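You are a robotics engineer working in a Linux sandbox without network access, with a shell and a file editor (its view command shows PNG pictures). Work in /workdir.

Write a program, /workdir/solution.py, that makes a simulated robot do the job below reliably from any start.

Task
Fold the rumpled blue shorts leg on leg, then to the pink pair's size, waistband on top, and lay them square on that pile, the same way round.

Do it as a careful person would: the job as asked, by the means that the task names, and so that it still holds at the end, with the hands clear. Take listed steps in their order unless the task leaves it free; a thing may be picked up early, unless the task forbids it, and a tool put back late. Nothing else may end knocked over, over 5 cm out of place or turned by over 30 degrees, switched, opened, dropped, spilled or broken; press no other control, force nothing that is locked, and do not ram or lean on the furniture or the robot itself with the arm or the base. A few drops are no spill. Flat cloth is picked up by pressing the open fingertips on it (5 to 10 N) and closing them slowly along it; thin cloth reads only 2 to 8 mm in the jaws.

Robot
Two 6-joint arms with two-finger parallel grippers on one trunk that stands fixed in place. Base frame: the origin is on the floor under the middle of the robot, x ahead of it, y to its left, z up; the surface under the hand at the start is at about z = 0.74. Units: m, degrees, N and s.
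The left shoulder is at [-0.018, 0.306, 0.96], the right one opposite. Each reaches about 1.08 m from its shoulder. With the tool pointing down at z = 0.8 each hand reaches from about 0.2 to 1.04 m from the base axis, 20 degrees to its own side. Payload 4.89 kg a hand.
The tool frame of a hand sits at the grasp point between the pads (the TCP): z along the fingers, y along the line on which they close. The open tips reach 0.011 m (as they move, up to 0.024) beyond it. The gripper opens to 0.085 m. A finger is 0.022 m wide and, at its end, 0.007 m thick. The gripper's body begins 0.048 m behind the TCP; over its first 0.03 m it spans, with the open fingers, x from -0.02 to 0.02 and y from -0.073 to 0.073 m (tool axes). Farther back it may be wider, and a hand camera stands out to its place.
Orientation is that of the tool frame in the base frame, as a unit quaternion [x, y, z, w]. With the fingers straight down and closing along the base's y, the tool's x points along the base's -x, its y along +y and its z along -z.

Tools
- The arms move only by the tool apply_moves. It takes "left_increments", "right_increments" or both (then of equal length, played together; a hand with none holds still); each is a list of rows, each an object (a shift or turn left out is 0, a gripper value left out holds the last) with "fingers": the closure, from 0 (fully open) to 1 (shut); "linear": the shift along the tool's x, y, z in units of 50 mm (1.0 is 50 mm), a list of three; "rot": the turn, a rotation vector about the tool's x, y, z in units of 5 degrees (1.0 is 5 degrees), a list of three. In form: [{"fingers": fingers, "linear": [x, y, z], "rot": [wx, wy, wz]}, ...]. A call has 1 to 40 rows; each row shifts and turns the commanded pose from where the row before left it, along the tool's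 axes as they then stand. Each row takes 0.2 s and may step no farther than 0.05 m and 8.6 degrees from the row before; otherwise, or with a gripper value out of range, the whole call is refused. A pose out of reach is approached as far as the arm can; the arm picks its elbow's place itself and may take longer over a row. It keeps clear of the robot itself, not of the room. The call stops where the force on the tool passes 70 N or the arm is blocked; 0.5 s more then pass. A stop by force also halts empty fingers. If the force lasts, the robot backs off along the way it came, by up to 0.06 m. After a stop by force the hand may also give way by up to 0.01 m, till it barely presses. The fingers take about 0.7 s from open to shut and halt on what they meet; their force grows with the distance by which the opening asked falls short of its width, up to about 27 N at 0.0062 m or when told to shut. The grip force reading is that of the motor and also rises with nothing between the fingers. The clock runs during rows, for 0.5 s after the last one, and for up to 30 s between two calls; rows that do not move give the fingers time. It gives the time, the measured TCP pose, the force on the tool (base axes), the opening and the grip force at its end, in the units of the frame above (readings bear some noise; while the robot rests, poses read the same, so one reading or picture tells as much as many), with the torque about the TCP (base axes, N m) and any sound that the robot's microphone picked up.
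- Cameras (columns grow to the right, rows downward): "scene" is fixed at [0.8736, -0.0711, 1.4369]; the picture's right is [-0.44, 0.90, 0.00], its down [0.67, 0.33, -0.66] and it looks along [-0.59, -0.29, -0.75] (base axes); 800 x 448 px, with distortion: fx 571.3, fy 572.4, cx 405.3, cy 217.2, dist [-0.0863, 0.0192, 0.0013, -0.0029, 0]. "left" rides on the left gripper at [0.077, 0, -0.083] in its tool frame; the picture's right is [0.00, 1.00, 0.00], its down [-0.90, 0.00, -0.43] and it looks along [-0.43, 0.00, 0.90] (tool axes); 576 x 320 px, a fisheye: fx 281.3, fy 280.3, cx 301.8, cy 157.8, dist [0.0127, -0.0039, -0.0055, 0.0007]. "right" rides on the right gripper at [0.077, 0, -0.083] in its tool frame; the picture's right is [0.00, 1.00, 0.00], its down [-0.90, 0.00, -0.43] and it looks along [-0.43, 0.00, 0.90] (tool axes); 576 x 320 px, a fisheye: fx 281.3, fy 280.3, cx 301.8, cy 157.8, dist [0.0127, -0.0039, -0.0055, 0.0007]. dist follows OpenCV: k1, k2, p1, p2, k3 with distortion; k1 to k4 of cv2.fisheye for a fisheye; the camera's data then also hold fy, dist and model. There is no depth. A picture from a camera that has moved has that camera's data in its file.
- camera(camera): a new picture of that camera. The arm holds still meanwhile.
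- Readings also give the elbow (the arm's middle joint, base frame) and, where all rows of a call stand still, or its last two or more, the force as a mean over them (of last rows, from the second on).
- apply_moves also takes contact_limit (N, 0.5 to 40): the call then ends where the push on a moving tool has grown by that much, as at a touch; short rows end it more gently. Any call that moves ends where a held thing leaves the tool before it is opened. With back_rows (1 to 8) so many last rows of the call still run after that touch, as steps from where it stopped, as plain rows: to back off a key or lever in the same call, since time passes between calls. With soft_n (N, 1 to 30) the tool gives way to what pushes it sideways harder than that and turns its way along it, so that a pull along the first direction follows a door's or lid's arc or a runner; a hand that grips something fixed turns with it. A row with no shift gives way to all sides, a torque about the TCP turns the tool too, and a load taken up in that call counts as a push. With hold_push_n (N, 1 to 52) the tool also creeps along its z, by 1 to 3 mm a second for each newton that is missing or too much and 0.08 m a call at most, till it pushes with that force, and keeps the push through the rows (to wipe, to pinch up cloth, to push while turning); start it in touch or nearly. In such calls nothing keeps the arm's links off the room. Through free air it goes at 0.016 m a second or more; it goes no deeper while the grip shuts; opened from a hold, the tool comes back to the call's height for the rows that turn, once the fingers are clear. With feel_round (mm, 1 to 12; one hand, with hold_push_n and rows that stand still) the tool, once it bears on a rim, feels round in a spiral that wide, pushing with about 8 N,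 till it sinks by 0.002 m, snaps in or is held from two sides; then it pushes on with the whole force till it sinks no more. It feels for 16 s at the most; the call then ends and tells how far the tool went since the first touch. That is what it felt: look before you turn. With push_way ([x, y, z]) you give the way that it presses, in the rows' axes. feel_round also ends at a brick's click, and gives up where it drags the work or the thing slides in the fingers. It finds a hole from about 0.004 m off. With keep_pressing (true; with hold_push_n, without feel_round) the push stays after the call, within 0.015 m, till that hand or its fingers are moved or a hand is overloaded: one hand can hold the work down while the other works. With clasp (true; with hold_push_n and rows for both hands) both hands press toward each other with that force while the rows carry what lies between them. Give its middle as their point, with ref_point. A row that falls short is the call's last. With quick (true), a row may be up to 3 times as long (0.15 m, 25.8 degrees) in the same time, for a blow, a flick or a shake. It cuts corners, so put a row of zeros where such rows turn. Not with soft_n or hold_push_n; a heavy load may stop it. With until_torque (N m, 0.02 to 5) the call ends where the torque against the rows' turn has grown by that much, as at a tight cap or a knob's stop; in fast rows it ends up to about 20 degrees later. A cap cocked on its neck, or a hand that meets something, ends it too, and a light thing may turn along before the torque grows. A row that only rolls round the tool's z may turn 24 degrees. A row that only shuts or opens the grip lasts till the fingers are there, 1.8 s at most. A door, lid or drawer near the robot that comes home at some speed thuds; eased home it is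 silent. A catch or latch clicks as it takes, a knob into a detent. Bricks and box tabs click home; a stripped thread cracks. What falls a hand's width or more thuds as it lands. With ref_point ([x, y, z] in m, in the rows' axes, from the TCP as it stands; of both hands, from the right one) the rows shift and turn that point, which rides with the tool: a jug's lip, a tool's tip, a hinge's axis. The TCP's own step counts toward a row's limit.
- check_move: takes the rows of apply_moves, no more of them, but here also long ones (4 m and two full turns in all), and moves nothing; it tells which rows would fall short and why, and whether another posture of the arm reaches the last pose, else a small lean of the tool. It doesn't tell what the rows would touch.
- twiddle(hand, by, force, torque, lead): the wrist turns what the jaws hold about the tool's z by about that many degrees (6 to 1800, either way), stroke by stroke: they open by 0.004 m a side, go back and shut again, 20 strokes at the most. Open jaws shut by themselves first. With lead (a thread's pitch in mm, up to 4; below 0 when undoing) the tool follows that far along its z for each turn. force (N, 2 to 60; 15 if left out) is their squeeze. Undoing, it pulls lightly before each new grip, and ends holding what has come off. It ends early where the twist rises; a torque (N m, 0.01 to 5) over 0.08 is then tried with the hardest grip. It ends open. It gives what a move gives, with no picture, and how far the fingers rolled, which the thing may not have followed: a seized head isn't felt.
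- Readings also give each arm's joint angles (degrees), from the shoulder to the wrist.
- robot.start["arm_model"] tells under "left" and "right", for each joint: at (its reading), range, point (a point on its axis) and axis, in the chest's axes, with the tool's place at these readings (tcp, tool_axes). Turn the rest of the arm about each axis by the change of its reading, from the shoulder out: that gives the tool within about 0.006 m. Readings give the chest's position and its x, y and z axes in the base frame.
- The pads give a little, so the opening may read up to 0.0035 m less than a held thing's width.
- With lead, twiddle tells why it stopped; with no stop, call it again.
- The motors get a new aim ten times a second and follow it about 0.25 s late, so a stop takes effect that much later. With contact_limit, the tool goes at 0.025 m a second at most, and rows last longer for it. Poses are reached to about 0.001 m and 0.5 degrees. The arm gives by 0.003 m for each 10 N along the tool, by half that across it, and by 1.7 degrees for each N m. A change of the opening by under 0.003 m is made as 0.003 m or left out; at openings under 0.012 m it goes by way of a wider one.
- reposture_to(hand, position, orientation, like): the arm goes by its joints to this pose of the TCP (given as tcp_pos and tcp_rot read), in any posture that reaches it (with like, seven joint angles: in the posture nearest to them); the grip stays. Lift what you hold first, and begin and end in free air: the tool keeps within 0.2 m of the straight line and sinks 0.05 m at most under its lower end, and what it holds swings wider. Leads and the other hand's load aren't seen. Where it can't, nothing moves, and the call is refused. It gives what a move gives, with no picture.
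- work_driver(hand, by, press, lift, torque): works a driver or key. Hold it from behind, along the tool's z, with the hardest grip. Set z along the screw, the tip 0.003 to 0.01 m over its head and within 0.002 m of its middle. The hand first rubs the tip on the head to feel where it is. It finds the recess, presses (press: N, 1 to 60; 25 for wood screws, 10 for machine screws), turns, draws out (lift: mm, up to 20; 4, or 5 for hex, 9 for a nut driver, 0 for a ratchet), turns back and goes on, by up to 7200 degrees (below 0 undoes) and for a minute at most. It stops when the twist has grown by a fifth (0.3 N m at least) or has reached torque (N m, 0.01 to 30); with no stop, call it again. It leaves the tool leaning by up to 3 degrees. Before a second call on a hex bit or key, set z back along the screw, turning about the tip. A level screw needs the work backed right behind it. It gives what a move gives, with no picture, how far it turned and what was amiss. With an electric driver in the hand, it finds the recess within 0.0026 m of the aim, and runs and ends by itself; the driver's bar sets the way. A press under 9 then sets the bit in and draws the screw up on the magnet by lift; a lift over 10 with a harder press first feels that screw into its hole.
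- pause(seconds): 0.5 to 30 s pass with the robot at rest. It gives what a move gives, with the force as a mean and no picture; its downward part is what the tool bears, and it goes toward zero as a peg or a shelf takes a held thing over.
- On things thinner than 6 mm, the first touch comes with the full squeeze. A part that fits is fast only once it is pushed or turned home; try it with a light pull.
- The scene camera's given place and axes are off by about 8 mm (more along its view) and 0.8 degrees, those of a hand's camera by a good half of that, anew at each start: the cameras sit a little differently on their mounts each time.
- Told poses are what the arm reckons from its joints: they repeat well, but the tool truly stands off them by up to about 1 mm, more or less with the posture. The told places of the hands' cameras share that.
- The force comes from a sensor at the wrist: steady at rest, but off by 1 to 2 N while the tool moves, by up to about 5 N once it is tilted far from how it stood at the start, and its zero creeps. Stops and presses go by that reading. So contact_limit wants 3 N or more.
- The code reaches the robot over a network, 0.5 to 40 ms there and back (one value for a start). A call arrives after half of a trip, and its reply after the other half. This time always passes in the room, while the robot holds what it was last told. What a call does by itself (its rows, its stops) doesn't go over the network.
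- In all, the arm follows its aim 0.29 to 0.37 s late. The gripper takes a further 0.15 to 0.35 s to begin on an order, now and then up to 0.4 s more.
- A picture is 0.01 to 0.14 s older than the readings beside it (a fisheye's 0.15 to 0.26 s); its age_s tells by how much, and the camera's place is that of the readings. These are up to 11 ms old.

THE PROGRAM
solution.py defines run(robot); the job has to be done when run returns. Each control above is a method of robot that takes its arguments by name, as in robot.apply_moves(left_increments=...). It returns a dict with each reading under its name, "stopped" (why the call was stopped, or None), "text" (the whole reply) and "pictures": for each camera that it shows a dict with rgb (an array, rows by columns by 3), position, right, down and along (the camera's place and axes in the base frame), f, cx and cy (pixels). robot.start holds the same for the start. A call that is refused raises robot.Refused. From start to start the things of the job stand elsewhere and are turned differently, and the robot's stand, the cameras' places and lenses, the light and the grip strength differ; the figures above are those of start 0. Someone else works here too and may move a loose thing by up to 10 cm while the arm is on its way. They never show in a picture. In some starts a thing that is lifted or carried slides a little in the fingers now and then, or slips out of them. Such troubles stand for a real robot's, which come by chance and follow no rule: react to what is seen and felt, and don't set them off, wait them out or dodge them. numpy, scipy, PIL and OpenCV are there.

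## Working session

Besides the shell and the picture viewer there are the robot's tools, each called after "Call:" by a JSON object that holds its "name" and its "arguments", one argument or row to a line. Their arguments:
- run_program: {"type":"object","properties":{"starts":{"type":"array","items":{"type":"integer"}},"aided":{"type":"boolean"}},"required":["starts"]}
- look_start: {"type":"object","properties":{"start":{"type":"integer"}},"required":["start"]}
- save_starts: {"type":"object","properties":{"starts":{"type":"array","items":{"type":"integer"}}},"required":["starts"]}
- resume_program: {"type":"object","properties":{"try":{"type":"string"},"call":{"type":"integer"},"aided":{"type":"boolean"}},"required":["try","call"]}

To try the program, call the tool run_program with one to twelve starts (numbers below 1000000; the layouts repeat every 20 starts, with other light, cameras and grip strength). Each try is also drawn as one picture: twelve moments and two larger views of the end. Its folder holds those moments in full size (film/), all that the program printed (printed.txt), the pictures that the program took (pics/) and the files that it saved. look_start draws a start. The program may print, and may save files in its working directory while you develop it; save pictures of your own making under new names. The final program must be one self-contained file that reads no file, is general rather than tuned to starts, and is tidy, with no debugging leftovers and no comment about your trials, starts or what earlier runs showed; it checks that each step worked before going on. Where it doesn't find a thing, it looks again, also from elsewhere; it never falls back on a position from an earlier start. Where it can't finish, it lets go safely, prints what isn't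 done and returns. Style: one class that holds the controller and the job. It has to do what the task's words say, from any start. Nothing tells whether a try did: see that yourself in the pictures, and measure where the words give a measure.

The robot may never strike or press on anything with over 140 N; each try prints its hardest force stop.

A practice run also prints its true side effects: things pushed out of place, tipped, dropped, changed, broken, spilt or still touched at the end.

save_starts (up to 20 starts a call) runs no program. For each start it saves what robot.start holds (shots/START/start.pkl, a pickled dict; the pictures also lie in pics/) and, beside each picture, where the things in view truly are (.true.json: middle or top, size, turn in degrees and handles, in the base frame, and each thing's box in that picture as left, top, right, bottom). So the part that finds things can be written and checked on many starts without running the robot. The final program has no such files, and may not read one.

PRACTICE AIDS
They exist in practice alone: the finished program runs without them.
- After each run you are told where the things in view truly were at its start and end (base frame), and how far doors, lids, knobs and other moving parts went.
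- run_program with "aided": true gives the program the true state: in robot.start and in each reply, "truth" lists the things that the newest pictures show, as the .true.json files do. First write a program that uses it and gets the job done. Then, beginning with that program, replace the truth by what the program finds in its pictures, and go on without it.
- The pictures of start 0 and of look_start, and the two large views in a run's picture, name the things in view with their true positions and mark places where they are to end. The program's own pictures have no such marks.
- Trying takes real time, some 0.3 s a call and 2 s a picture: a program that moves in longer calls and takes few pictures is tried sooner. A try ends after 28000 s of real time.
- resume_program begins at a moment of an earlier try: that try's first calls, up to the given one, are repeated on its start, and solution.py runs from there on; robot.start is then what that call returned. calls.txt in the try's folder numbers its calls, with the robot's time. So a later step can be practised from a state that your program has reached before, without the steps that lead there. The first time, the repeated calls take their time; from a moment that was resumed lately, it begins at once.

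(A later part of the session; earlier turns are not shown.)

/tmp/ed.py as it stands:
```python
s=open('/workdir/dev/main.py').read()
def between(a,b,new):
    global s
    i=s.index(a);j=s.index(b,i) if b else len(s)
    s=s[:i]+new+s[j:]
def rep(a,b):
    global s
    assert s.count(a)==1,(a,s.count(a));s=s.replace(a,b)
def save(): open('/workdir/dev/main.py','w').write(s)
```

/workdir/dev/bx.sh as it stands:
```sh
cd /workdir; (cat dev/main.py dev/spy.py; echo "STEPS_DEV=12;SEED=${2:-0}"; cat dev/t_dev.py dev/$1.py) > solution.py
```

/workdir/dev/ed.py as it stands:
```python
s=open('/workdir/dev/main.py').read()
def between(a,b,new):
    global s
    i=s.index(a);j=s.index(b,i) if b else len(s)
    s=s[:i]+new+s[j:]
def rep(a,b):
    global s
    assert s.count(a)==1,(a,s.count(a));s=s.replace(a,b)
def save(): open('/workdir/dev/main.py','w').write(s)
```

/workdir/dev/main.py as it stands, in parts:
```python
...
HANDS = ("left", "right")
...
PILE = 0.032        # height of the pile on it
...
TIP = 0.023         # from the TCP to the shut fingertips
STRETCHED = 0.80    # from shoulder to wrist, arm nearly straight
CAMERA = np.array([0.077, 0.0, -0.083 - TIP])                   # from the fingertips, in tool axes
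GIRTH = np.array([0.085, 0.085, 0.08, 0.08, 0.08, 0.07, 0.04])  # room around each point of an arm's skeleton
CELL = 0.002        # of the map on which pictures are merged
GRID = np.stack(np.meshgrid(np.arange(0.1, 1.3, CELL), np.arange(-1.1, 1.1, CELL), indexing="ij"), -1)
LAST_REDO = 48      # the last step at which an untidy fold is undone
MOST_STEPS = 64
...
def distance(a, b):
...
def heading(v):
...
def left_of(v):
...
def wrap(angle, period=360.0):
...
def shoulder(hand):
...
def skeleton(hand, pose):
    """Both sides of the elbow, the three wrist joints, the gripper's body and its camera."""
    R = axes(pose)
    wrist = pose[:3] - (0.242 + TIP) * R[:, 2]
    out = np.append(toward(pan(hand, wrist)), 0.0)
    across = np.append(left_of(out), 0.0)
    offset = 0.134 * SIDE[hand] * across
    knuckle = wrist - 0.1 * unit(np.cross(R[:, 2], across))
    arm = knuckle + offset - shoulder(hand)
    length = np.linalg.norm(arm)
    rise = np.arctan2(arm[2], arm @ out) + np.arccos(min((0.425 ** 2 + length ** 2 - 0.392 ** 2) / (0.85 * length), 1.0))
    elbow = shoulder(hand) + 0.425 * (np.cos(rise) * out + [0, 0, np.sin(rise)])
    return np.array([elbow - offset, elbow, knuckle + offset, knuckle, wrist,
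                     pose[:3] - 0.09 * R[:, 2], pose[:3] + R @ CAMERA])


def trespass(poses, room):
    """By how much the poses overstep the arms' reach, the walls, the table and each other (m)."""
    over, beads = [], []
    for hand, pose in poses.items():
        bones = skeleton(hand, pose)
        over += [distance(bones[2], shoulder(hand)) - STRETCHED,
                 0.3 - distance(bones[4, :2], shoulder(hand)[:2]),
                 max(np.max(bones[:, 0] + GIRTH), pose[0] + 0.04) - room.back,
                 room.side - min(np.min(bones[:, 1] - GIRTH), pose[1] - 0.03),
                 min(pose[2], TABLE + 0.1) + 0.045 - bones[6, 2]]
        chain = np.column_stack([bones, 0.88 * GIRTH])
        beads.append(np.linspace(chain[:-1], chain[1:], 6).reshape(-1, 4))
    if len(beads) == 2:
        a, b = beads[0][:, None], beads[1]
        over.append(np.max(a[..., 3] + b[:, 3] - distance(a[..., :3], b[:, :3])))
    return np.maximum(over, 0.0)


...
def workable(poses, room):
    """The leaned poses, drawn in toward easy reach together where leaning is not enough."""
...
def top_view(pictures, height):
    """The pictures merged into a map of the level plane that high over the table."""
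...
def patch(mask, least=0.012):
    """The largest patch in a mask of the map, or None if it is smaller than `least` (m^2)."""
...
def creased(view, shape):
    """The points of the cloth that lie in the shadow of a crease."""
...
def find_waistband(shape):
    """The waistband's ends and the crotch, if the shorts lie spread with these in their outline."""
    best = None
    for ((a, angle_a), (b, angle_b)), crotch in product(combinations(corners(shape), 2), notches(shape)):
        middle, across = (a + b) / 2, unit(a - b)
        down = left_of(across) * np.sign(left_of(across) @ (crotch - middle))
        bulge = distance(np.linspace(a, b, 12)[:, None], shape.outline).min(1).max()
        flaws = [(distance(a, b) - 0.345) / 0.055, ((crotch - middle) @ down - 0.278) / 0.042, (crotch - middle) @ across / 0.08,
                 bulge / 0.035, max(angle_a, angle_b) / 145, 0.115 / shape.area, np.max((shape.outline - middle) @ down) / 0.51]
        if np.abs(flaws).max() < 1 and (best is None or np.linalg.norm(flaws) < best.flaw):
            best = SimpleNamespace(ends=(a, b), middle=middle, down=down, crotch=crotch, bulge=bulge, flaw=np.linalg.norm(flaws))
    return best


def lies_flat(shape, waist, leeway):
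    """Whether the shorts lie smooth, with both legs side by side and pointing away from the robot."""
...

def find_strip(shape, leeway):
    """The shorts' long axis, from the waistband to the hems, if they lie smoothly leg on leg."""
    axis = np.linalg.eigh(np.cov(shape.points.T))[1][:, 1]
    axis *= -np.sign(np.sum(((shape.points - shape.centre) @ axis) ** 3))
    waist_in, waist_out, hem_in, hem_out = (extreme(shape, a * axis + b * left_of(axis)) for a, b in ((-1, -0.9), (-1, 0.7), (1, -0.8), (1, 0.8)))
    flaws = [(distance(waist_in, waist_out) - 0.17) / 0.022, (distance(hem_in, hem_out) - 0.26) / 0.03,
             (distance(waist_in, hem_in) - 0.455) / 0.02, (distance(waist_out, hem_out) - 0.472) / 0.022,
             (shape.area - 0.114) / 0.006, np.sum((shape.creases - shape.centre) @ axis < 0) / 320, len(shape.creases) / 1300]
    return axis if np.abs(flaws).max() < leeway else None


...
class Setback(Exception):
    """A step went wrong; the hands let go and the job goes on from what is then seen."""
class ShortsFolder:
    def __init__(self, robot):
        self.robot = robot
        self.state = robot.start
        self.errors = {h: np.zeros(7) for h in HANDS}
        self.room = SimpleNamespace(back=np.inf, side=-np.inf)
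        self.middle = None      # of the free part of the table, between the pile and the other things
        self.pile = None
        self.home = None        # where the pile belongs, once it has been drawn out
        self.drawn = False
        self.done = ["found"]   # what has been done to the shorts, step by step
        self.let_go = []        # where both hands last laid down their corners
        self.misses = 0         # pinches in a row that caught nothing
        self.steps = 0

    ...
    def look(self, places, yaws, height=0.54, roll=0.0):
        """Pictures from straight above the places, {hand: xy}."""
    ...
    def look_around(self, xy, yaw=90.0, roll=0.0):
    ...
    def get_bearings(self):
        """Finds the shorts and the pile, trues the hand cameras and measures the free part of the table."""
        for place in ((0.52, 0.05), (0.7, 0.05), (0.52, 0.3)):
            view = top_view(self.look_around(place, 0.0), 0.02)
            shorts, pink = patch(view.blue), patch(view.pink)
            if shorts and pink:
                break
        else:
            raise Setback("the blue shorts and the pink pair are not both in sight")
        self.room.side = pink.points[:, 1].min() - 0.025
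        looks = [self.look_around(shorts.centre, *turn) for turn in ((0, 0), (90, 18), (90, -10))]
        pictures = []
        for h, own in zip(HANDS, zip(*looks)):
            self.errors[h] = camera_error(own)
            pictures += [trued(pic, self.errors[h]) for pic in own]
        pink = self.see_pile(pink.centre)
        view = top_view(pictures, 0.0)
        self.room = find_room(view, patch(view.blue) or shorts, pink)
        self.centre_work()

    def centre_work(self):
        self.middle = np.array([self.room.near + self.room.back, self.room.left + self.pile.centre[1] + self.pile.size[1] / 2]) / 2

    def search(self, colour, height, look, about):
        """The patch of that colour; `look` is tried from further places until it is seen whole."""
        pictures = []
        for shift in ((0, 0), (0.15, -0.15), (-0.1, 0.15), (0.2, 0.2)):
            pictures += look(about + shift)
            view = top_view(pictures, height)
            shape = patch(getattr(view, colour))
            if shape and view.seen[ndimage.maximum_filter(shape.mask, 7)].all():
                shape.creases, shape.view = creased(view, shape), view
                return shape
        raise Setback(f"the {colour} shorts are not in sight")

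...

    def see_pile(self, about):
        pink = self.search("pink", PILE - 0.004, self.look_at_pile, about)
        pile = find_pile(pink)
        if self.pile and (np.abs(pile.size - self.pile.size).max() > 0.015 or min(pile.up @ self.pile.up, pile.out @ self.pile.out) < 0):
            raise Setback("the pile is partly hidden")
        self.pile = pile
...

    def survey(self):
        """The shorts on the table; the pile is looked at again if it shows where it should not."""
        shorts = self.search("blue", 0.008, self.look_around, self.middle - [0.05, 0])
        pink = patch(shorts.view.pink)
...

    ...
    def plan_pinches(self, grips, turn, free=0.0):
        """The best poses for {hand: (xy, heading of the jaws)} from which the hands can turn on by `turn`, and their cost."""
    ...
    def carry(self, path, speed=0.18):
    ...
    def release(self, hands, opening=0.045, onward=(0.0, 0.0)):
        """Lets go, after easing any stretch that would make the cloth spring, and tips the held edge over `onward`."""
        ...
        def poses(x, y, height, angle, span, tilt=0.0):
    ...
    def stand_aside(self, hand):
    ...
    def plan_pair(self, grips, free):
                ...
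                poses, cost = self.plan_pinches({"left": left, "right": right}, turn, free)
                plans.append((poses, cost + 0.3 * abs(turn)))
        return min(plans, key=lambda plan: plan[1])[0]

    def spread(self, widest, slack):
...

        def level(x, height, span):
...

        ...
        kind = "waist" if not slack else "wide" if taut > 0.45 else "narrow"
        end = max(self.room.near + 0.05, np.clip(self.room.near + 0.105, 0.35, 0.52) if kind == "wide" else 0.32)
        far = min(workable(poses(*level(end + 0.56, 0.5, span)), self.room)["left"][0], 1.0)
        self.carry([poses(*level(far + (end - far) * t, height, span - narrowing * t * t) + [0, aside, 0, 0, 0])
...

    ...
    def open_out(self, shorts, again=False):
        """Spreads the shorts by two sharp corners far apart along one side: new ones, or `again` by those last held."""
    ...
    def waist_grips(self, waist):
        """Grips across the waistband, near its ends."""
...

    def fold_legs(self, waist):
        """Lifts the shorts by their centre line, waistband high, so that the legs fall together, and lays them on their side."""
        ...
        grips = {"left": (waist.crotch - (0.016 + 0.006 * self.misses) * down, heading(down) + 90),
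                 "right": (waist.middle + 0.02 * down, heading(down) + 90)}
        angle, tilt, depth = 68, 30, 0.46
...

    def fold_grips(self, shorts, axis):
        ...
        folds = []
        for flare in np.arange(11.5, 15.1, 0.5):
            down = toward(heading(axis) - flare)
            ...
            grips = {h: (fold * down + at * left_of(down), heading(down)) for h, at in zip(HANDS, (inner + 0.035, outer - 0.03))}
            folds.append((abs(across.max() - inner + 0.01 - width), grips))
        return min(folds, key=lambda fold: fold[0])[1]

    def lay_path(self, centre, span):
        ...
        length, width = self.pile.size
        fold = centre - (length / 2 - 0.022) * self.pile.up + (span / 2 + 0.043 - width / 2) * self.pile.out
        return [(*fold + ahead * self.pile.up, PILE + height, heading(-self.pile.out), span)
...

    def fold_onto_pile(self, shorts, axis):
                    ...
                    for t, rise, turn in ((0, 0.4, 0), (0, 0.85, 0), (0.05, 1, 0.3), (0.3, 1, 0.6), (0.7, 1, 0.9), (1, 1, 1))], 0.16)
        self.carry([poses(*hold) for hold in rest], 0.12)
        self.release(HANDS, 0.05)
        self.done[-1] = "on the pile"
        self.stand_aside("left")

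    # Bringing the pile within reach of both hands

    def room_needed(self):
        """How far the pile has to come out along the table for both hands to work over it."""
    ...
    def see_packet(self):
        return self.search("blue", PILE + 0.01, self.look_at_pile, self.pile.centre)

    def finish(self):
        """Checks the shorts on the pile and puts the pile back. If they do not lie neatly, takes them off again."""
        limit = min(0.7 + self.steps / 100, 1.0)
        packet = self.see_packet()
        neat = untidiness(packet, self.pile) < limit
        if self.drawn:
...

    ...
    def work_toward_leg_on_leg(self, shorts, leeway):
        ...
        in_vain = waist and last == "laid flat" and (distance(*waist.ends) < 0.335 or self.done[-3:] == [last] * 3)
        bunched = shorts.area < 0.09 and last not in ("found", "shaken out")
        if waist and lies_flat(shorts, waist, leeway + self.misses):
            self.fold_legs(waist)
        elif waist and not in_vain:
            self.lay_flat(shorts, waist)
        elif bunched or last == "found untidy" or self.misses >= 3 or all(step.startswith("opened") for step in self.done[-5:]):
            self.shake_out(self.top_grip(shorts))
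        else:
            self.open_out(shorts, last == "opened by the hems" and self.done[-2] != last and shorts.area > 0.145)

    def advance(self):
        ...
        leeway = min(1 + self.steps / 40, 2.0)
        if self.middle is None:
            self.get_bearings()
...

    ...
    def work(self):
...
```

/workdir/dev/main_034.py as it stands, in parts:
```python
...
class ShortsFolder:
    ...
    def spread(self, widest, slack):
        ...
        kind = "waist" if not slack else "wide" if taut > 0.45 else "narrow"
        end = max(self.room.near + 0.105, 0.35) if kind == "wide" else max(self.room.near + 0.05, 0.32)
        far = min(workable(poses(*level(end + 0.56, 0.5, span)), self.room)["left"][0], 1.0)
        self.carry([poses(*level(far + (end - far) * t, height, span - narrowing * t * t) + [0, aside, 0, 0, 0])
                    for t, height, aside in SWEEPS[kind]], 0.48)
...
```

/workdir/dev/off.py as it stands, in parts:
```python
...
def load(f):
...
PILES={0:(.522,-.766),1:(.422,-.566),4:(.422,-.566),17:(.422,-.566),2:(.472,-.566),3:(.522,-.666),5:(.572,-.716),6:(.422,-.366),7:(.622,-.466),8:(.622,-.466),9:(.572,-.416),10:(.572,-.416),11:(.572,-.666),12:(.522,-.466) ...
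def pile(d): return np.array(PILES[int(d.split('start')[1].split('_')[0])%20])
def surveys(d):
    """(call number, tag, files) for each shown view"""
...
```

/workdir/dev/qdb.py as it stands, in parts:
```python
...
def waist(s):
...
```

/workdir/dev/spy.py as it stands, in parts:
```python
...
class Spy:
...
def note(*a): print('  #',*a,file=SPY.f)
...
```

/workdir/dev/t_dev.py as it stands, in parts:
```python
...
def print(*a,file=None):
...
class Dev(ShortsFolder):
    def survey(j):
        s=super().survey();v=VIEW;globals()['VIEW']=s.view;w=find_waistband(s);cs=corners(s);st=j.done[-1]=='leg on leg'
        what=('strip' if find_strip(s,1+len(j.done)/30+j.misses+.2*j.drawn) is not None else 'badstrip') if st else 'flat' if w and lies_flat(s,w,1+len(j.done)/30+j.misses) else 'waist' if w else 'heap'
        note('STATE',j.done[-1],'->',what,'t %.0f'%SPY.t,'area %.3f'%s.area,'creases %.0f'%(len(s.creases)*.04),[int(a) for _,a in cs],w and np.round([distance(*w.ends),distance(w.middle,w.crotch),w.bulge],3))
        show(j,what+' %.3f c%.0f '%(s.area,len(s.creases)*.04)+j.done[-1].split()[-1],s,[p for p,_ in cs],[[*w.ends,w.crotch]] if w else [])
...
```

```bash
cd /workdir && ls /tmp/db03*.pkl; cat dev/st.py dev/mkdb.py dev/sum.py; python3 dev/sum.py 035 | head -80
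```

```text
/tmp/db030.pkl
/tmp/db031.pkl
/tmp/db032.pkl
/tmp/db033.pkl
/tmp/db034.pkl
/tmp/db035.pkl
"""flat state + strip pairs, contrast-enhanced"""
import sys,pickle,re;sys.path.insert(0,'/workdir/dev')
from off import *
ims=[]
def im(e,box):
    d,n,tag,s,T=e;g=s.rgb.astype(np.float32);m=np.median(g[170:190,170:190].sum(2));g=np.clip((g/m*330-110)*1.9+120,0,255).astype(np.uint8)[...,::-1].copy()
    if T[0] is not None:
        for k,p in zip('HHWWn',T[0]):
            q=(180-(p[:2]-s.centre)/M.CELL)[::-1].round().astype(int);cv2.circle(g,tuple(map(int,q)),2,(0,0,255),-1)
    g=g[box].copy();cv2.putText(g,f'{d[9:]} {n} {tag}',(2,12),0,.45,(0,0,255),1);return g
for run in sys.argv[1:]:
  R=pickle.load(open(f'/tmp/db{run}.pkl','rb'))
  for a,b in zip(R,R[1:]):
    if 'strip' in b[2] and 'strip' not in a[2]:
        ims.append(np.hstack([cv2.resize(im(a,np.s_[30:330,20:340]),(213,200),interpolation=cv2.INTER_AREA),im(b,np.s_[85:285,50:335])]))
ims+=[ims[0]*0]*(-len(ims)%4)
cv2.imwrite('dev/m1.png',np.vstack([np.hstack(ims[i:i+4]) for i in range(0,len(ims),4)]))
import sys,glob,pickle;sys.path.insert(0,'/workdir/dev')
from off import *
from multiprocessing import Pool
def one(d):
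    T=truths(d);R=[]
    for n,tag,F in surveys(d):
        if tag=='end' or len(F)<2: continue
        v=M.top_view([load(f) for f in F],.008);s=M.patch(v.blue)
        if not s: continue
        s.creases=M.creased(v,s);s.rgb=np.clip(crop(v.rgb,s.centre,.36),0,255).astype(np.uint8);del s.mask
        R.append((d[5:],n,tag,s,T.get(n,(None,None))))
    return R
if __name__=='__main__':
    with Pool(2) as p: R=sum(p.map(one,sorted(glob.glob(f'runs/{sys.argv[1]}_*'))),[])
    pickle.dump(R,open(f'/tmp/db{sys.argv[1]}.pkl','wb'))
import glob,sys,re
for d in sorted(glob.glob(f'runs/{sys.argv[1]}_*'),key=lambda d:int(d.split('start')[1])):
    if len(sys.argv)>2 and d.split('start')[1] not in sys.argv[2:]: continue
    o=[]
    for l in open(d+'/log.txt'):
        if 'STATE' in l: o.append(l.split('-> ')[1].split()[0])
        elif '# taut' in l: o.append('('+l.split()[2][1:]+')')
        elif 'PACKET' in l: o.append('\n    P'+l[10:].replace('near,left,far,right','').strip())
        elif 'PRINT' in l: o.append('<'+l[10:].replace('Setback: ','').strip()[:45]+'>')
        elif 'Traceback' in l: o.append('CRASH')
    print(d.split('start')[1],*o)
100 heap (.308) waist (.299) waist (.574) waist (.270) waist (.519) waist (.262) waist (.520) waist (.263) waist (.518) waist (.266) waist <a hand fell short of its goal> waist <a pinch caught too little cloth> waist (.383) waist (.316) flat badstrip heap heap (.519) heap (.627) waist (.315) waist (.304) <Not done: the blue shorts do not lie neatly f>
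104 heap (.308) waist (.336) flat strip 
    P0.87  [  6.  -6. -10.   2.] size [0.266 0.3  ] apart 0.0065 creases 31 t 183.2 heap (.499) heap (.583) waist (.336) flat (.337) flat badstrip heap heap (.467) waist (.369) heap (.329) heap (.602) waist (.319) flat strip heap heap (.508) <Not done: the blue shorts do not lie neatly f>
105 heap (.305) waist (.324) flat strip strip 
    P1.07  [ -0. -16.  16.  16.] size [0.286 0.304] apart 0.0116 creases 21 t 207.9 heap (.501) heap (.617) waist (.330) waist (.327) flat strip strip 
    P1.00  [-2. -4. 18. -2.] size [0.286 0.296] apart 0.0101 creases 38 t 531.3 heap (.478) heap (.468) waist (.334) flat strip strip 
    P0.97  [ 0. -8. 14. 10.] size [0.286 0.302] apart 0.0117 creases 28 t 806.4 <Not done: the blue shorts do not lie neatly f>
108 heap (.309) waist (.286) waist (.598) heap (.603) waist (.314) waist (.307) waist (.311) waist (.606) waist (.317) waist (.311) flat strip strip 
    P0.60  [ 8. -6.  8.  4.] size [0.284 0.3  ] apart 0.0072 creases 34 t 518.3 
    P0.78  [10. -2. 10.  4.] size [0.288 0.304] apart 0.0076 creases 35 t 530.1 <Done: the blue shorts lie neatly folded on th>
110 heap (.315) waist (.294) waist (.658) waist (.326) flat strip 
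    P0.61  [ 2. -4.  2. -0.] size [0.27  0.296] apart 0.0043 creases 39 t 267.9 <Done: the blue shorts lie neatly folded on th>
113 heap (.322) waist (.332) flat strip 
    P0.72  [ 4. -6.  0.  0.] size [0.27  0.296] apart 0.0068 creases 19 t 178.9 <Done: the blue shorts lie neatly folded on th>
114 heap (.322) waist (.333) flat strip strip <a hand fell short of its goal> <the blue shorts are not in sight> <the blue shorts are not in sight> <the blue shorts are not in sight> <the blue shorts are not in sight> <the blue shorts are not in sight> <the blue shorts are not in sight> <the blue shorts are not in sight> <the blue shorts are not in sight> <Not done: the blue shorts do not lie neatly f>
115 heap (.316) waist (.331) flat strip 
    P0.58  [ 2. -6.  2. 14.] size [0.274 0.312] apart 0.0069 creases 19 t 167.2 <Done: the blue shorts lie neatly folded on th>
116 heap (.311) waist (.326) flat badstrip heap heap (.470) waist (.367) waist (.318) flat strip badstrip heap heap (.489) heap (.608) waist (.322) waist (.320) flat strip strip <a hand fell short of its goal> <Not done: the blue shorts do not lie neatly f>
117 heap (.324) waist (.343) flat strip 
    P0.47  [ 4. -6. -4. 10.] size [0.266 0.306] apart 0.0056 creases 33 t 181.6 <Done: the blue shorts lie neatly folded on th>
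118 heap (.316) heap (.465) heap (.588) waist (.350) heap (.468) waist (.341) heap (.575) waist (.305) waist (.305) waist (.311) waist (.601) waist (.291) heap (.539) waist (.308) waist (.550) heap (.568) heap (.547) heap (.553) heap (.556) heap heap (.572) <Not done: the blue shorts do not lie neatly f>
119 heap (.303) waist (.331) waist (.323) flat strip strip 
    P0.83  [ 4. -6.  2. -2.] size [0.272 0.292] apart 0.0042 creases 28 t 234.1 heap (.481) heap (.614) waist (.323) flat badstrip heap heap (.485) heap <stopped in row 5 (right hand): the force on t> heap (.429) heap (.566) waist (.319) flat strip strip 
    P0.76  [ 2. -6.  4.  2.] size [0.274 0.294] apart 0.0056 creases 35 t 746.2 
    P1.00  [  4. -15.   2.   9.] size [0.274 0.292] apart 0.0090 creases 39 t 758.8 <Done: the blue shorts lie neatly folded on th>
```

View /workdir/start0/pics/000_scene.png

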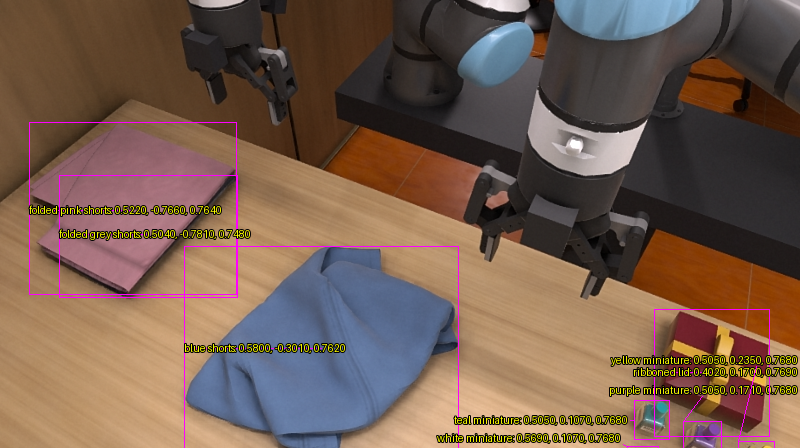

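```bash
cd /workdir && python3 dev/st.py 035 && cat dev/off.py dev/x2.py dev/fake.py
```

```text
"""offline: load run pictures as main.py picture objects"""
import sys,json,glob,re,ast,cv2,numpy as np
sys.path.insert(0,'/workdir/dev')
import main as M
from types import SimpleNamespace as NS
from scipy.spatial.transform import Rotation as Rot
def mounts(d):
    for l in open(d+'/log.txt'):
        if l.startswith("  # {'left'"): return {h:np.array(v)/1000 for h,v in ast.literal_eval(l[4:]).items()}
    return {h:np.zeros(7) for h in M.HANDS}
def load(f):
    p=NS(**json.load(open(f[:-4]+'.json')));p.rgb=cv2.imread(f)[:,:,::-1].copy()
    m=mounts(f.split('/pics')[0])['left' if 'left' in f else 'right']
    told=np.column_stack([p.right,p.down,p.along])
    C=np.array([[0,-.9,-.43],[1,0,0],[0,-.43,.9]]);C/=np.linalg.norm(C,axis=0)
    R=told@C.T;tip=np.array(p.position)-R@M.CAMERA
    _,_,z,w=Rot.from_matrix(R*[-1,1,-1]).as_quat()
    pose=np.array([*tip,2*M.heading((w,z)),*M.unit(R[:2,2])*np.degrees(np.arccos(min(-R[2,2],1)))])
    p.axes=told;p.position=np.array(p.position);p.free=M.past_fingers(p,pose)
    return M.trued(p,np.r_[m,0][:7])
def pics(d): return [f for f in sorted(glob.glob(d+'/pics/*.png')) if 'scene' not in f and '/000_' not in f]
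def crop(a,c,r):
    i=((np.array(c)-M.GRID[0,0])/M.CELL).round().astype(int);n=int(r/M.CELL)
    a=np.pad(a,[(300,300),(300,300)]+[(0,0)]*(a.ndim-2))
    return a[i[0]+300-n:i[0]+300+n,i[1]+300-n:i[1]+300+n][::-1,::-1]
PILES={0:(.522,-.766),1:(.422,-.566),4:(.422,-.566),17:(.422,-.566),2:(.472,-.566),3:(.522,-.666),5:(.572,-.716),6:(.422,-.366),7:(.622,-.466),8:(.622,-.466),9:(.572,-.416),10:(.572,-.416),11:(.572,-.666),12:(.522,-.466),15:(.522,-.466),13:(.472,-.416),14:(.422,-.616),16:(.422,-.666),18:(.722,-.466),19:(.472,-.666)}
def pile(d): return np.array(PILES[int(d.split('start')[1].split('_')[0])%20])
def surveys(d):
    """(call number, tag, files) for each shown view"""
    P=pics(d);calls=[int(l[1:l.index(']')]) for l in open(d+'/log.txt') if '] camera' in l and 'scene' not in l]
    F=dict(zip(calls,P))
    for f in sorted(glob.glob(d+'/v*.png')):
        n=int(f.split('/v')[-1][:3]);yield n,f.split('_')[-1][:-4],[F[k] for k in (n-1,n) if k in F]
def truths(d):
    T={};n=0
    for l in open(d+'/log.txt'):
        if l.startswith('['): n=int(re.match(r'\[(\d+)',l)[1])
        if l.startswith('    T'):
            m=re.match(r'    T (\[\[.*?\]\]) (\[.*?\]) (\S+) top (\S+)',l);T[n]=(np.array(eval(m[1])+[eval(m[2])]),float(m[4]))
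    return T
class Exp(Dev):
    def snap(j,tag):
        ims=[j.robot.camera(camera=c)['pictures'][c]['rgb'] for c in ('scene','left','right')]
        im=np.hstack([cv2.resize(i,(576,320)) for i in ims])[...,::-1].copy()
        cv2.imwrite(f's{SPY.n:03d}_{tag}.png',im)
    def carry(j,path,speed=.18):
        for g in path:
            w=workable(g,j.room);e=max(distance(w[h][:2],g[h][:2]) for h in g)
            if e>.015: note('PULLED %.2f'%e,j.done[-2],[g[h][:3].round(2) for h in g])
        super().carry(path,speed)
        if j.m3 and speed==.18: j.snap('c')
    m3=0
    def work(j):
        j.get_bearings()
        for i in range(5):
            s=j.survey();w=find_waistband(s)
            if j.done[-1]=='leg on leg' or i==4: break
            try:
                if j.done[-1]=='found': j.open_out(s,[0,1])
                elif not w: break
                elif j.done[-1]=='laid flat' and (lies_flat(s,w,3) or i==3):
                    t=int(RNG.choice([43,50,57]));print('m3',t);j.m3=1;j.fold_legs(w,t,t-25)
                else: SWEEP_SPEED['waist']=RNG.choice([.42,.55]);print('v',SWEEP_SPEED['waist']);j.lay_flat(w)
            except (Setback,j.robot.Refused) as e: print('Setback:',e);j.recover()
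def run(robot):
    global JOB,RNG
    RNG=np.random.default_rng(int(robot.start['pictures']['scene']['rgb'].sum())+SEED)
    robot=Spy(robot);JOB=Exp(robot)
    try: JOB.work()
    except Exception: note(_tb.format_exc())
    note('DONE',JOB.done,'t',robot.t)
"""dry run: kinematic fake robot to catch exceptions"""
import sys,pickle,json,os;sys.path.insert(0,'/workdir');sys.path.insert(0,'/workdir/dev');os.makedirs('/tmp/fk',exist_ok=True);os.chdir('/tmp/fk')
import numpy as np,solution as S,cv2
from off import PILES
from scipy.spatial.transform import Rotation as Rot
HEAP=[(.33,-.12),(.3,.06),(.1,.15),(.08,.08),(0,0),(.1,-.07)]
FLAT=[(0,-.185),(.29,-.28),(.47,-.29),(.47,-.05),(.29,0),(.47,.05),(.47,.29),(.29,.28),(0,.185)]
OPEN=[(.45-x,y) for x,y in FLAT]
STRIP=np.array([(0,0),(-.29,0),(-.45,-.04),(-.46,-.285),(-.29,-.275),(0,-.185)])@np.array([[.94,-.34],[.34,.94]])+[.58,-.12]
PACK=np.array([(.135,.155),(-.135,.155),(-.135,-.12),(.07,-.145),(.07,-.05),(.135,-.03)])
class Fake:
    class Refused(Exception): pass
    def __init__(s,i):
        s.start=pickle.load(open(f'/workdir/shots/{i}/start.pkl','rb'));s.st=dict(s.start);s.st['text']='';s.st['stopped']=None
        s.P=np.array(PILES[i]);s.Q=s.P.copy();s.start['truth']=[dict(name='folded pink shorts',centre=[*s.P,0]),dict(name='blue shorts',own_corners=[[.5,0,.74]]*4,neck=[.5,0,.74],top_z=.8)]
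        s.M=np.array([max(s.P[0]-.15,.32),s.P[1]+.5]);s.k=0;s.held=False
    def pause(s,seconds): return s.st
    def apply_moves(s,**k):
        for h in S.HANDS:
            p=np.array(s.st[h+'_tcp_pos']);R=Rot.from_quat(s.st[h+'_tcp_rot']);p0=p
            for r in k.get(h+'_increments',[]):
                m=3 if k.get('quick') else 1
                assert np.linalg.norm(r.get('linear',0))<=m and np.linalg.norm(r.get('rot',0))<=1.72*m
                p=p+R.apply(r.get('linear',[0,0,0]))*.05;R=R*Rot.from_rotvec(np.array(r.get('rot',[0,0,0]))*5,degrees=True)
                if 'fingers' in r: assert 0<=r['fingers']<=1;s.st[h+'_grip_width']=max(.085*(1-r["fingers"]),.006)
            if k.get('hold_push_n',0)>12: s.Q=s.Q+(p-p0)[:2]
            s.st[h+'_tcp_pos']=p.tolist();s.st[h+'_tcp_rot']=R.as_quat().tolist();s.st[h+'_grip_force']=20;s.st[h+'_ft_force']=[0,0,5*(p[2]<.78)]
        held=any(s.st[h+'_grip_width']<.01 for h in S.HANDS);s.k+=s.held and not held;s.held=held
        s.st['time']+=.5+.2*max(len(k.get(h+'_increments',[])) for h in S.HANDS)
        return s.st
    def camera(s,camera):
        if camera=='scene': return s.st
        p=np.array(s.st[camera+'_tcp_pos']);R=Rot.from_quat(s.st[camera+'_tcp_rot']).as_matrix()
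        pic=dict(s.start['pictures'][camera],position=p+R@[.077,0,-.083],right=R[:,1],down=R@[-.9,0,-.43],along=R@[-.43,0,.9])
        q=S.SimpleNamespace(**pic,axes=np.column_stack([pic['right'],pic['down'],pic['along']]));im=np.full((320,576,3),150,np.uint8)
        def poly(P,z,c):
            P=np.array(P);P=np.concatenate([np.linspace(a,b,20) for a,b in zip(P,np.roll(P,-1,0))])
            cv2.fillPoly(im,[S.project(q,np.c_[P,[z]*len(P)])[0].round().astype(np.int32)],c)
        poly(s.P+[(-.21,-.19),(.48,-.19),(.48,.87),(-.21,.87)],.74,(200,165,120));poly(s.Q+PACK,.77,(180,125,145))
        if s.k<4: poly(s.M+[HEAP,OPEN,FLAT,STRIP][s.k],.745,(70,110,160))
        else: poly(s.Q+PACK,.78,(70,110,160))
        return dict(s.st,pictures={camera:dict(pic,rgb=im)})
for i in sys.argv[1:]:
    S.run(Fake(int(i)));print(i,*[l[:200] for l in open('log.txt') if not l.startswith('[')])
```

View /workdir/dev/m1.png

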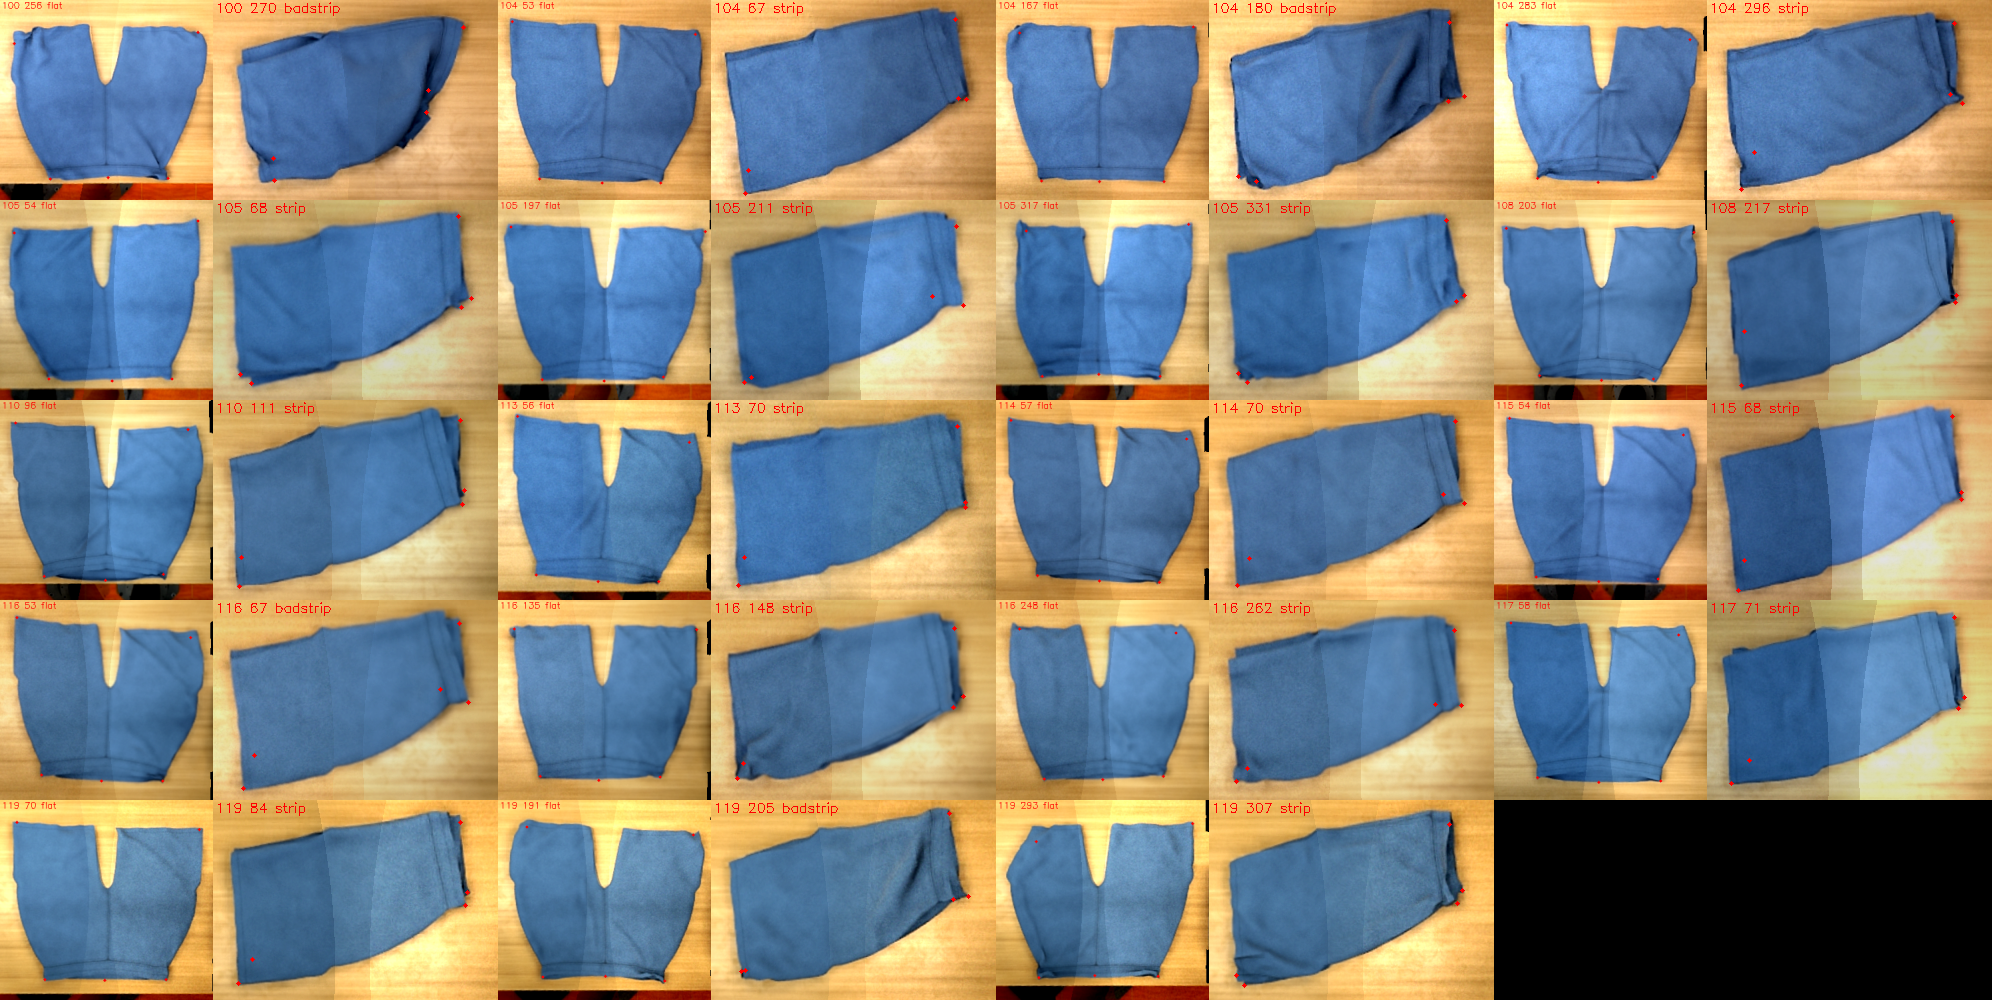

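```bash
cd /workdir && cat > /tmp/e.py <<'EOF'
exec(open('/workdir/dev/ed.py').read())
# arm model
rep('''GIRTH = np.array([0.085, 0.085, 0.08, 0.08, 0.08, 0.07, 0.04])  # room around each point of an arm's skeleton''',
    '''GIRTH = np.array([0.07, 0.085, 0.085, 0.08, 0.08, 0.08, 0.07, 0.04])  # room around each point of an arm's skeleton''')
rep('''CAMERA = np.array([0.077, 0.0, -0.083 - TIP])                   # from''','''CAMERA = np.array([0.077, 0.0, -0.083 - TIP])                         # from''')
rep('''"""Both sides of the elbow, the three''','''"""The upper arm's root, both sides of the elbow, the three''')
rep('''np.array([elbow - offset, elbow, knuckle + offset, knuckle, wrist,''','''np.array([shoulder(hand) - offset, elbow - offset, elbow, knuckle + offset, knuckle, wrist,''')
rep('distance(bones[2], shoulder','distance(bones[3], shoulder');rep('bones[4, :2]','bones[5, :2]');rep('bones[6, 2]','bones[7, 2]')
# waistband
rep('''(crotch - middle) @ across / 0.08,
                 bulge / 0.035, max(angle_a, angle_b) / 145, 0.115 / shape.area, np.max((shape.outline - middle) @ down) / 0.51]''',
'''(crotch - middle) @ across / 0.06,
                 (shape.centre - middle) @ across / 0.04, np.max((shape.outline - middle) @ down) / 0.51,
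                 bulge / 0.035, max(angle_a, angle_b) / 145, 0.115 / shape.area]''')
rep('''def find_strip(shape, leeway):''','''def lies_front_up(shape, waist):
    """The front is cut lower than the back: when it is on top, the waistband's seam lies farther inside the outline."""
    along, across = np.meshgrid(np.arange(-0.03, 0.13, CELL), np.arange(-0.04, 0.04, CELL))
    points = waist.middle + along[..., None] * waist.down + across[..., None] * left_of(waist.down)
    cells = tuple(np.round((points - GRID[0, 0]) / CELL).astype(int).T)
    shade = np.log(shape.view.rgb.sum(2) + 15)[cells].mean(1)[shape.mask[cells].mean(1) > 0.5]
    depth = CELL * np.arange(len(shade))
    return depth[np.argmax((ndimage.grey_closing(shade, 15) - shade) * (np.abs(depth - 0.054) < 0.027))] > 0.045


def find_strip(shape, leeway):''')
rep('(distance(waist_in, hem_in) - 0.455) / 0.02,','(distance(waist_in, hem_in) - 0.449) / 0.026,')
# search
between('    def search(self','    def see_pile(','''    def search(self, colour, height, pictures):
        """The patch of that colour in the pictures; more are taken all over the table until it is seen whole."""
        for shift in (None, (0.1, -0.15), (-0.15, 0.15), (-0.15, -0.35), (0.15, 0.2), (0.1, -0.35)):
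            if shift:
                pictures += self.look_around(self.middle + shift, 0.0)
            view = top_view(pictures, height)
            shape = patch(getattr(view, colour))
            if shape and view.seen[ndimage.maximum_filter(shape.mask, 7)].all():
                shape.creases, shape.view = creased(view, shape), view
                return shape
        raise Setback(f"the {colour} shorts are not in sight")

    def look_at_pile(self, xy):
        return self.look({"right": xy + [0, 0.07]}, {"right": 0.0}, 0.5)

''')
rep('self.search("pink", PILE - 0.004, self.look_at_pile, about)','self.search("pink", PILE - 0.004, self.look_at_pile(about))')
rep('self.search("blue", 0.008, self.look_around, self.middle - [0.05, 0])','self.search("blue", 0.008, self.look_around(self.middle - [0.05, 0]))')
rep('self.search("blue", PILE + 0.01, self.look_at_pile, self.pile.centre)','self.search("blue", PILE + 0.01, self.look_at_pile(self.pile.centre))')
between('        self.middle = None ','        self.let_go = []  ','''        self.middle = np.array([0.55, 0.0])  # of the free part of the table, between the pile and the other things
        self.pile = None
        self.home = None        # where the pile belongs, once it has been drawn out
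        self.drawn = False
        self.done = ["sought"]  # what has been done to the shorts, step by step
''')
rep('''pink)
        self.centre_work()

    def centre_work''','''pink)
        self.centre_work()
        self.done.append("found")

    def centre_work''')
rep('if self.middle is None:','if self.done[-1] == "sought":')
rep('''        self.carry([poses(*hold) for hold in rest], 0.12)
        self.release(HANDS, 0.05)
        self.done[-1] = "on the pile"
        self.stand_aside("left")
''','''        self.done[-1] = "on the pile"
        self.carry([poses(*hold) for hold in rest], 0.12)
        self.release(HANDS, 0.05)
''')
rep('''        limit = min(0.7 + self.steps / 100, 1.0)
''','''        limit = min(0.7 + self.steps / 100, 1.0)
        self.stand_aside("left")
''')
# sweeps
rep('''        end = max(self.room.near + 0.05, np.clip(self.room.near + 0.105, 0.35, 0.52) if kind == "wide" else 0.32)
        far = min(workable(poses(*level(end + 0.56, 0.5, span)), self.room)["left"][0], 1.0)''',
'''        end = max(self.room.near + 0.105, 0.35) if kind == "wide" else max(self.room.near + 0.05, 0.32)
        end = min(end, max(self.room.near + 0.04, 0.52))
        far = min(workable(poses(*level(end + 0.56, 0.5, span)), self.room)["left"][0], 1.03)''')
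# fold
rep('np.arange(11.5, 15.1, 0.5)','np.arange(14.0, 16.6, 0.5)');rep('across.max() - inner + 0.01 - width','across.max() - inner + 0.005 - width')
rep('span / 2 + 0.043 - width / 2','span / 2 + 0.039 - width / 2')
rep('def fold_legs(self, waist):','def fold_legs(self, shorts, waist):');rep('self.fold_legs(waist)','self.fold_legs(shorts, waist)')
rep('(waist.middle + 0.02 * down,','(waist.middle + (0.02 if lies_front_up(shorts, waist) else BACK_DEPTH) * down,')
rep('LAST_REDO = 48 ','BACK_DEPTH = 0.05\nLAST_REDO = 48 ')
rep('cost + 0.3 * abs(turn)','cost + 0.6 * abs(turn)')
# cycles
rep('''        bunched = shorts.area < 0.09 and last not in ("found", "shaken out")
''','''        bunched = shorts.area < 0.09 and last not in ("found", "shaken out")
        again = last == "opened by the hems" and self.done[-2] != last and shorts.area > 0.145
        circling = (all(step.startswith("opened") for step in self.done[-4:])
                    or all(step.startswith(("opened", "laid")) for step in self.done[-7:]))
''')
rep('''self.misses >= 3 or all(step.startswith("opened") for step in self.done[-5:]):''','''self.misses >= 3 or (circling and not again):''')
rep('''self.open_out(shorts, last == "opened by the hems" and self.done[-2] != last and shorts.area > 0.145)''','self.open_out(shorts, again)')
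save()
EOF
python3 /tmp/e.py && cat > /tmp/f.py <<'EOF'
import sys;sys.path.insert(0,'/workdir/dev')
from off import *
import pickle
for run in ('034','035'):
  R=pickle.load(open(f'/tmp/db{run}.pkl','rb'))
  for a,b in zip(R,R[1:]):
    if 'strip' in b[2] and 'strip' not in a[2]:
        d='runs/'+a[0];F=[f for n,t,f in surveys(d) if n==a[1]][0]
        v=M.top_view([load(f) for f in F],.008);s=M.patch(v.blue);s.view=v;w=M.find_waistband(s)
        n=a[4][0][4]
        print(a[0],a[1],b[2],w and M.lies_front_up(s,w),w and np.round([(n[:2]-w.middle)@w.down,n[2]],3))
EOF
python3 /tmp/f.py
```

```text
034_start0 55 strip False [-0.002  0.744]
034_start1 69 badstrip True [-0.009  0.741]
034_start11 107 strip True [-0.002  0.75 ]
034_start12 70 strip True [-0.004  0.742]
034_start16 54 badstrip True [-0.01   0.743]
034_start2 68 strip True [-0.002  0.741]
034_start3 55 strip True [-0.012  0.743]
034_start5 53 strip False [-0.006  0.743]
034_start6 55 strip True [-0.01   0.746]
034_start7 56 strip False [-0.011  0.754]
034_start9 54 strip True [-0.006  0.751]
034_start9 152 badstrip False [0.002 0.748]
035_start100 256 badstrip False [0.005 0.746]
035_start104 53 strip True [-0.011  0.745]
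035_start104 167 badstrip False [-0.006  0.747]
035_start104 283 strip False [-0.014  0.748]
035_start105 54 strip False [-0.008  0.746]
035_start105 197 strip True [-0.006  0.742]
035_start105 317 strip False [0.011 0.753]
035_start108 203 strip True [-0.004  0.746]
035_start110 96 strip True [-0.006  0.757]
035_start113 56 strip True [-0.01   0.742]
035_start114 57 strip True [-0.01   0.744]
035_start115 54 strip True [-0.005  0.748]
035_start116 53 badstrip True [-0.009  0.748]
035_start116 135 strip True [-0.008  0.741]
035_start116 248 strip True [-0.006  0.743]
035_start117 58 strip True [-0.011  0.749]
035_start119 70 strip True [-0.001  0.746]
035_start119 191 badstrip False [0.008 0.752]
035_start119 293 strip False [0.004 0.763]
```

```bash
cd /workdir && cat > /tmp/f.py <<'EOF'
import sys;sys.path.insert(0,'/workdir/dev')
from off import *
import pickle
for run in ('034','035'):
  R=pickle.load(open(f'/tmp/db{run}.pkl','rb'))
  seen={}
  for a in R:
    seen.setdefault(a[0],[]).append(a)
  for k,L in seen.items():
    s=L[1][3];w=M.find_waistband(s);P=pile(k)
    if not w: print(k,None);continue
    j=M.ShortsFolder(NS(start={}));j.room=NS(near=P[0]-.222,back=P[0]+.46,side=P[1]-.18,left=P[1]+.85);j.pile=NS(centre=P,size=np.array([.268,.302]),up=np.array([1,0.]),out=np.array([0,-1.]))
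    g=j.waist_grips(w);o=[]
    for l,r in (g,g[::-1]):
        t=M.wrap(90-M.heading(l[0]-r[0]));p,c=j.plan_pinches(dict(left=l,right=r),t,30);o.append((round(t),round(c),round(M.trespass(p,j.room).max(),3)))
    print(k,sorted(o,key=lambda x:abs(x[0])),L[2][2])
EOF
python3 /tmp/f.py
```

```text
034_start0 [(60, 185, np.float64(0.007)), (-120, 64, np.float64(0.0))] flat
034_start1 [(60, 5, np.float64(0.0)), (-120, 11, np.float64(0.0))] waist
034_start11 [(59, 40, np.float64(0.0)), (-121, 31, np.float64(0.0))] heap
034_start12 [(57, 5, np.float64(0.0)), (-123, 19, np.float64(0.0))] waist
034_start16 [(57, 5, np.float64(0.0)), (-123, 11, np.float64(0.0))] flat
034_start18 None
034_start2 [(58, 5, np.float64(0.0)), (-122, 11, np.float64(0.0))] waist
034_start3 [(60, 21, np.float64(0.0)), (-120, 11, np.float64(0.0))] flat
034_start5 [(60, 268, np.float64(0.011)), (-120, 47, np.float64(0.0))] flat
034_start6 [(61, 5, np.float64(0.0)), (-119, 3, np.float64(0.0))] flat
034_start7 [(60, 21, np.float64(0.0)), (-120, 178, np.float64(0.012))] flat
034_start9 [(58, 5, np.float64(0.0)), (-122, 27, np.float64(0.0))] flat
035_start100 [(58, 311, np.float64(0.013)), (-122, 140, np.float64(0.004))] waist
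035_start104 [(57, 5, np.float64(0.0)), (-123, 11, np.float64(0.0))] flat
035_start105 [(58, 95, np.float64(0.002)), (-122, 62, np.float64(0.001))] flat
035_start108 [(57, 21, np.float64(0.0)), (-123, 299, np.float64(0.025))] waist
035_start110 [(58, 5, np.float64(0.0)), (-122, 38, np.float64(0.001))] waist
035_start113 [(59, 5, np.float64(0.0)), (-121, 11, np.float64(0.0))] flat
035_start114 [(60, 5, np.float64(0.0)), (-120, 11, np.float64(0.0))] flat
035_start115 [(57, 5, np.float64(0.0)), (-123, 16, np.float64(0.0))] flat
035_start116 [(57, 5, np.float64(0.0)), (-123, 19, np.float64(0.0))] flat
035_start117 [(57, 5, np.float64(0.0)), (-123, 11, np.float64(0.0))] flat
035_start118 None
035_start119 [(59, 13, np.float64(0.0)), (-121, 11, np.float64(0.0))] waist
```

```bash
cd /workdir && python3 - <<'EOF'
s=open('dev/t_dev.py').read()
s=s.replace("find_strip(s,1+len(j.done)/30+j.misses+.2*j.drawn)","find_strip(s,min(1+j.steps/40,1.4)+.2*j.drawn)").replace("lies_flat(s,w,1+len(j.done)/30+j.misses)","lies_flat(s,w,min(1+j.steps/40,2)+j.misses)")
s=s.replace("w.bulge],3))","w.bulge],3),w and ('FRONT' if lies_front_up(s,w) else 'BACK'))")
open('dev/t_dev.py','w').write(s)
EOF
cat > dev/x3.py <<'EOF'
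MOST_STEPS=8;LAST_REDO=0
class Exp(Dev):
    def plan_pair(j,grips,free):
        if j.done[-2:]==['found','opened'] and free==30:
            for l,r in permutations(grips):
                t=wrap(90-heading(l[0]-r[0]))
                if -130<t<-100: print('swap');return j.plan_pinches(dict(left=l,right=r),t,free)[0]
        return super().plan_pair(grips,free)
    def get_bearings(j):
        global BACK_DEPTH
        super().get_bearings();BACK_DEPTH=(.04,.055)[int(round((j.pile.centre[0]-j.pile.centre[1]-.988)/.05))%2];print('depth',BACK_DEPTH)
    def shake_out(j,g): j.steps=99
def run(robot):
    global JOB
    robot=Spy(robot);JOB=Exp(robot)
    try: JOB.work()
    except Exception: note(_tb.format_exc())
    note('DONE',JOB.done,'t',robot.t)
EOF
sh dev/bx.sh x3 && python3 dev/fake.py 6 && python3 - <<'EOF'
import sys;sys.path.insert(0,'/workdir/dev')
from off import *
for k,P in sorted(PILES.items()):
    P=np.array(P);j=M.ShortsFolder(NS(start={}));j.room=NS(near=P[0]-.222,back=P[0]+.46,side=P[1]-.18,left=P[1]+.85);j.pile=NS(centre=P,size=np.array([.268,.302]),up=np.array([1,0.]),out=np.array([0,-1.]))
    print(k,int(round((P[0]-P[1]-.988)/.05))%2,round(j.room_needed(),2),end=' | ')
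EOF
```

```text
6     T [[0.5, 0, 0.74], [0.5, 0, 0.74], [0.5, 0, 0.74], [0.5, 0, 0.74]] [0.5, 0, 0.74] None top 0.8 None
   # seen pile [ 0.422 -0.362] [0.272 0.3  ] -0.0
   # pile [ 0.422 -0.362] [0.272 0.3  ] -0.0 room [-0.21   0.47  -0.175  0.858]
   # {'left': [-1.7, -2.6, -0.0, 1.8, -1.4, -0.1, 2.9], 'right': [2.0, -0.7, 1.1, -0.5, 1.0, -1.5, 5.6]}
   # PRINT depth 0.04
   # STATE found -> heap t 9 area 0.051 creases 0 [99, 76, 130, 89] None None
   # taut 0.672
   # STATE opened by the hems -> waist t 40 area 0.227 creases 0 [101, 110, 118, 91, 114, 111] [0.368 0.299 0.002] BACK
   # taut 0.368
   # STATE laid flat -> flat t 67 area 0.227 creases 0 [116, 100, 117, 118, 90, 115] [0.368 0.296 0.002] BACK
   # STATE leg on leg -> strip t 92 area 0.108 creases 0 [88, 108, 103, 116] None None
   # seen pile [ 0.422 -0.361] [0.272 0.302] -0.0
   # PACKET 0.61 near,left,far,right [-2. -2. -2. -2.] size [0.268 0.298] apart 0.0013 creases 0 t 120.60000000000001
   # PRINT Done: the blue shorts lie neatly folded on the pile.
   # DONE ['sought', 'found', 'opened by the hems', 'laid flat', 'leg on leg', 'on the pile', 'neat'] t 120.60000000000001

0 0 0.24 | 1 0 0.0 | 2 1 0.0 | 3 0 0.16 | 4 0 0.0 | 5 0 0.24 | 6 0 0.0 | 7 0 0.06 | 8 0 0.06 | 9 0 0.0 | 10 0 0.0 | 11 1 0.2 | 12 0 0.0 | 13 0 0.0 | 14 1 0.06 | 15 0 0.0 | 16 0 0.1 | 17 0 0.0 | 18 0 0.16 | 19 1 0.12 | 
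```

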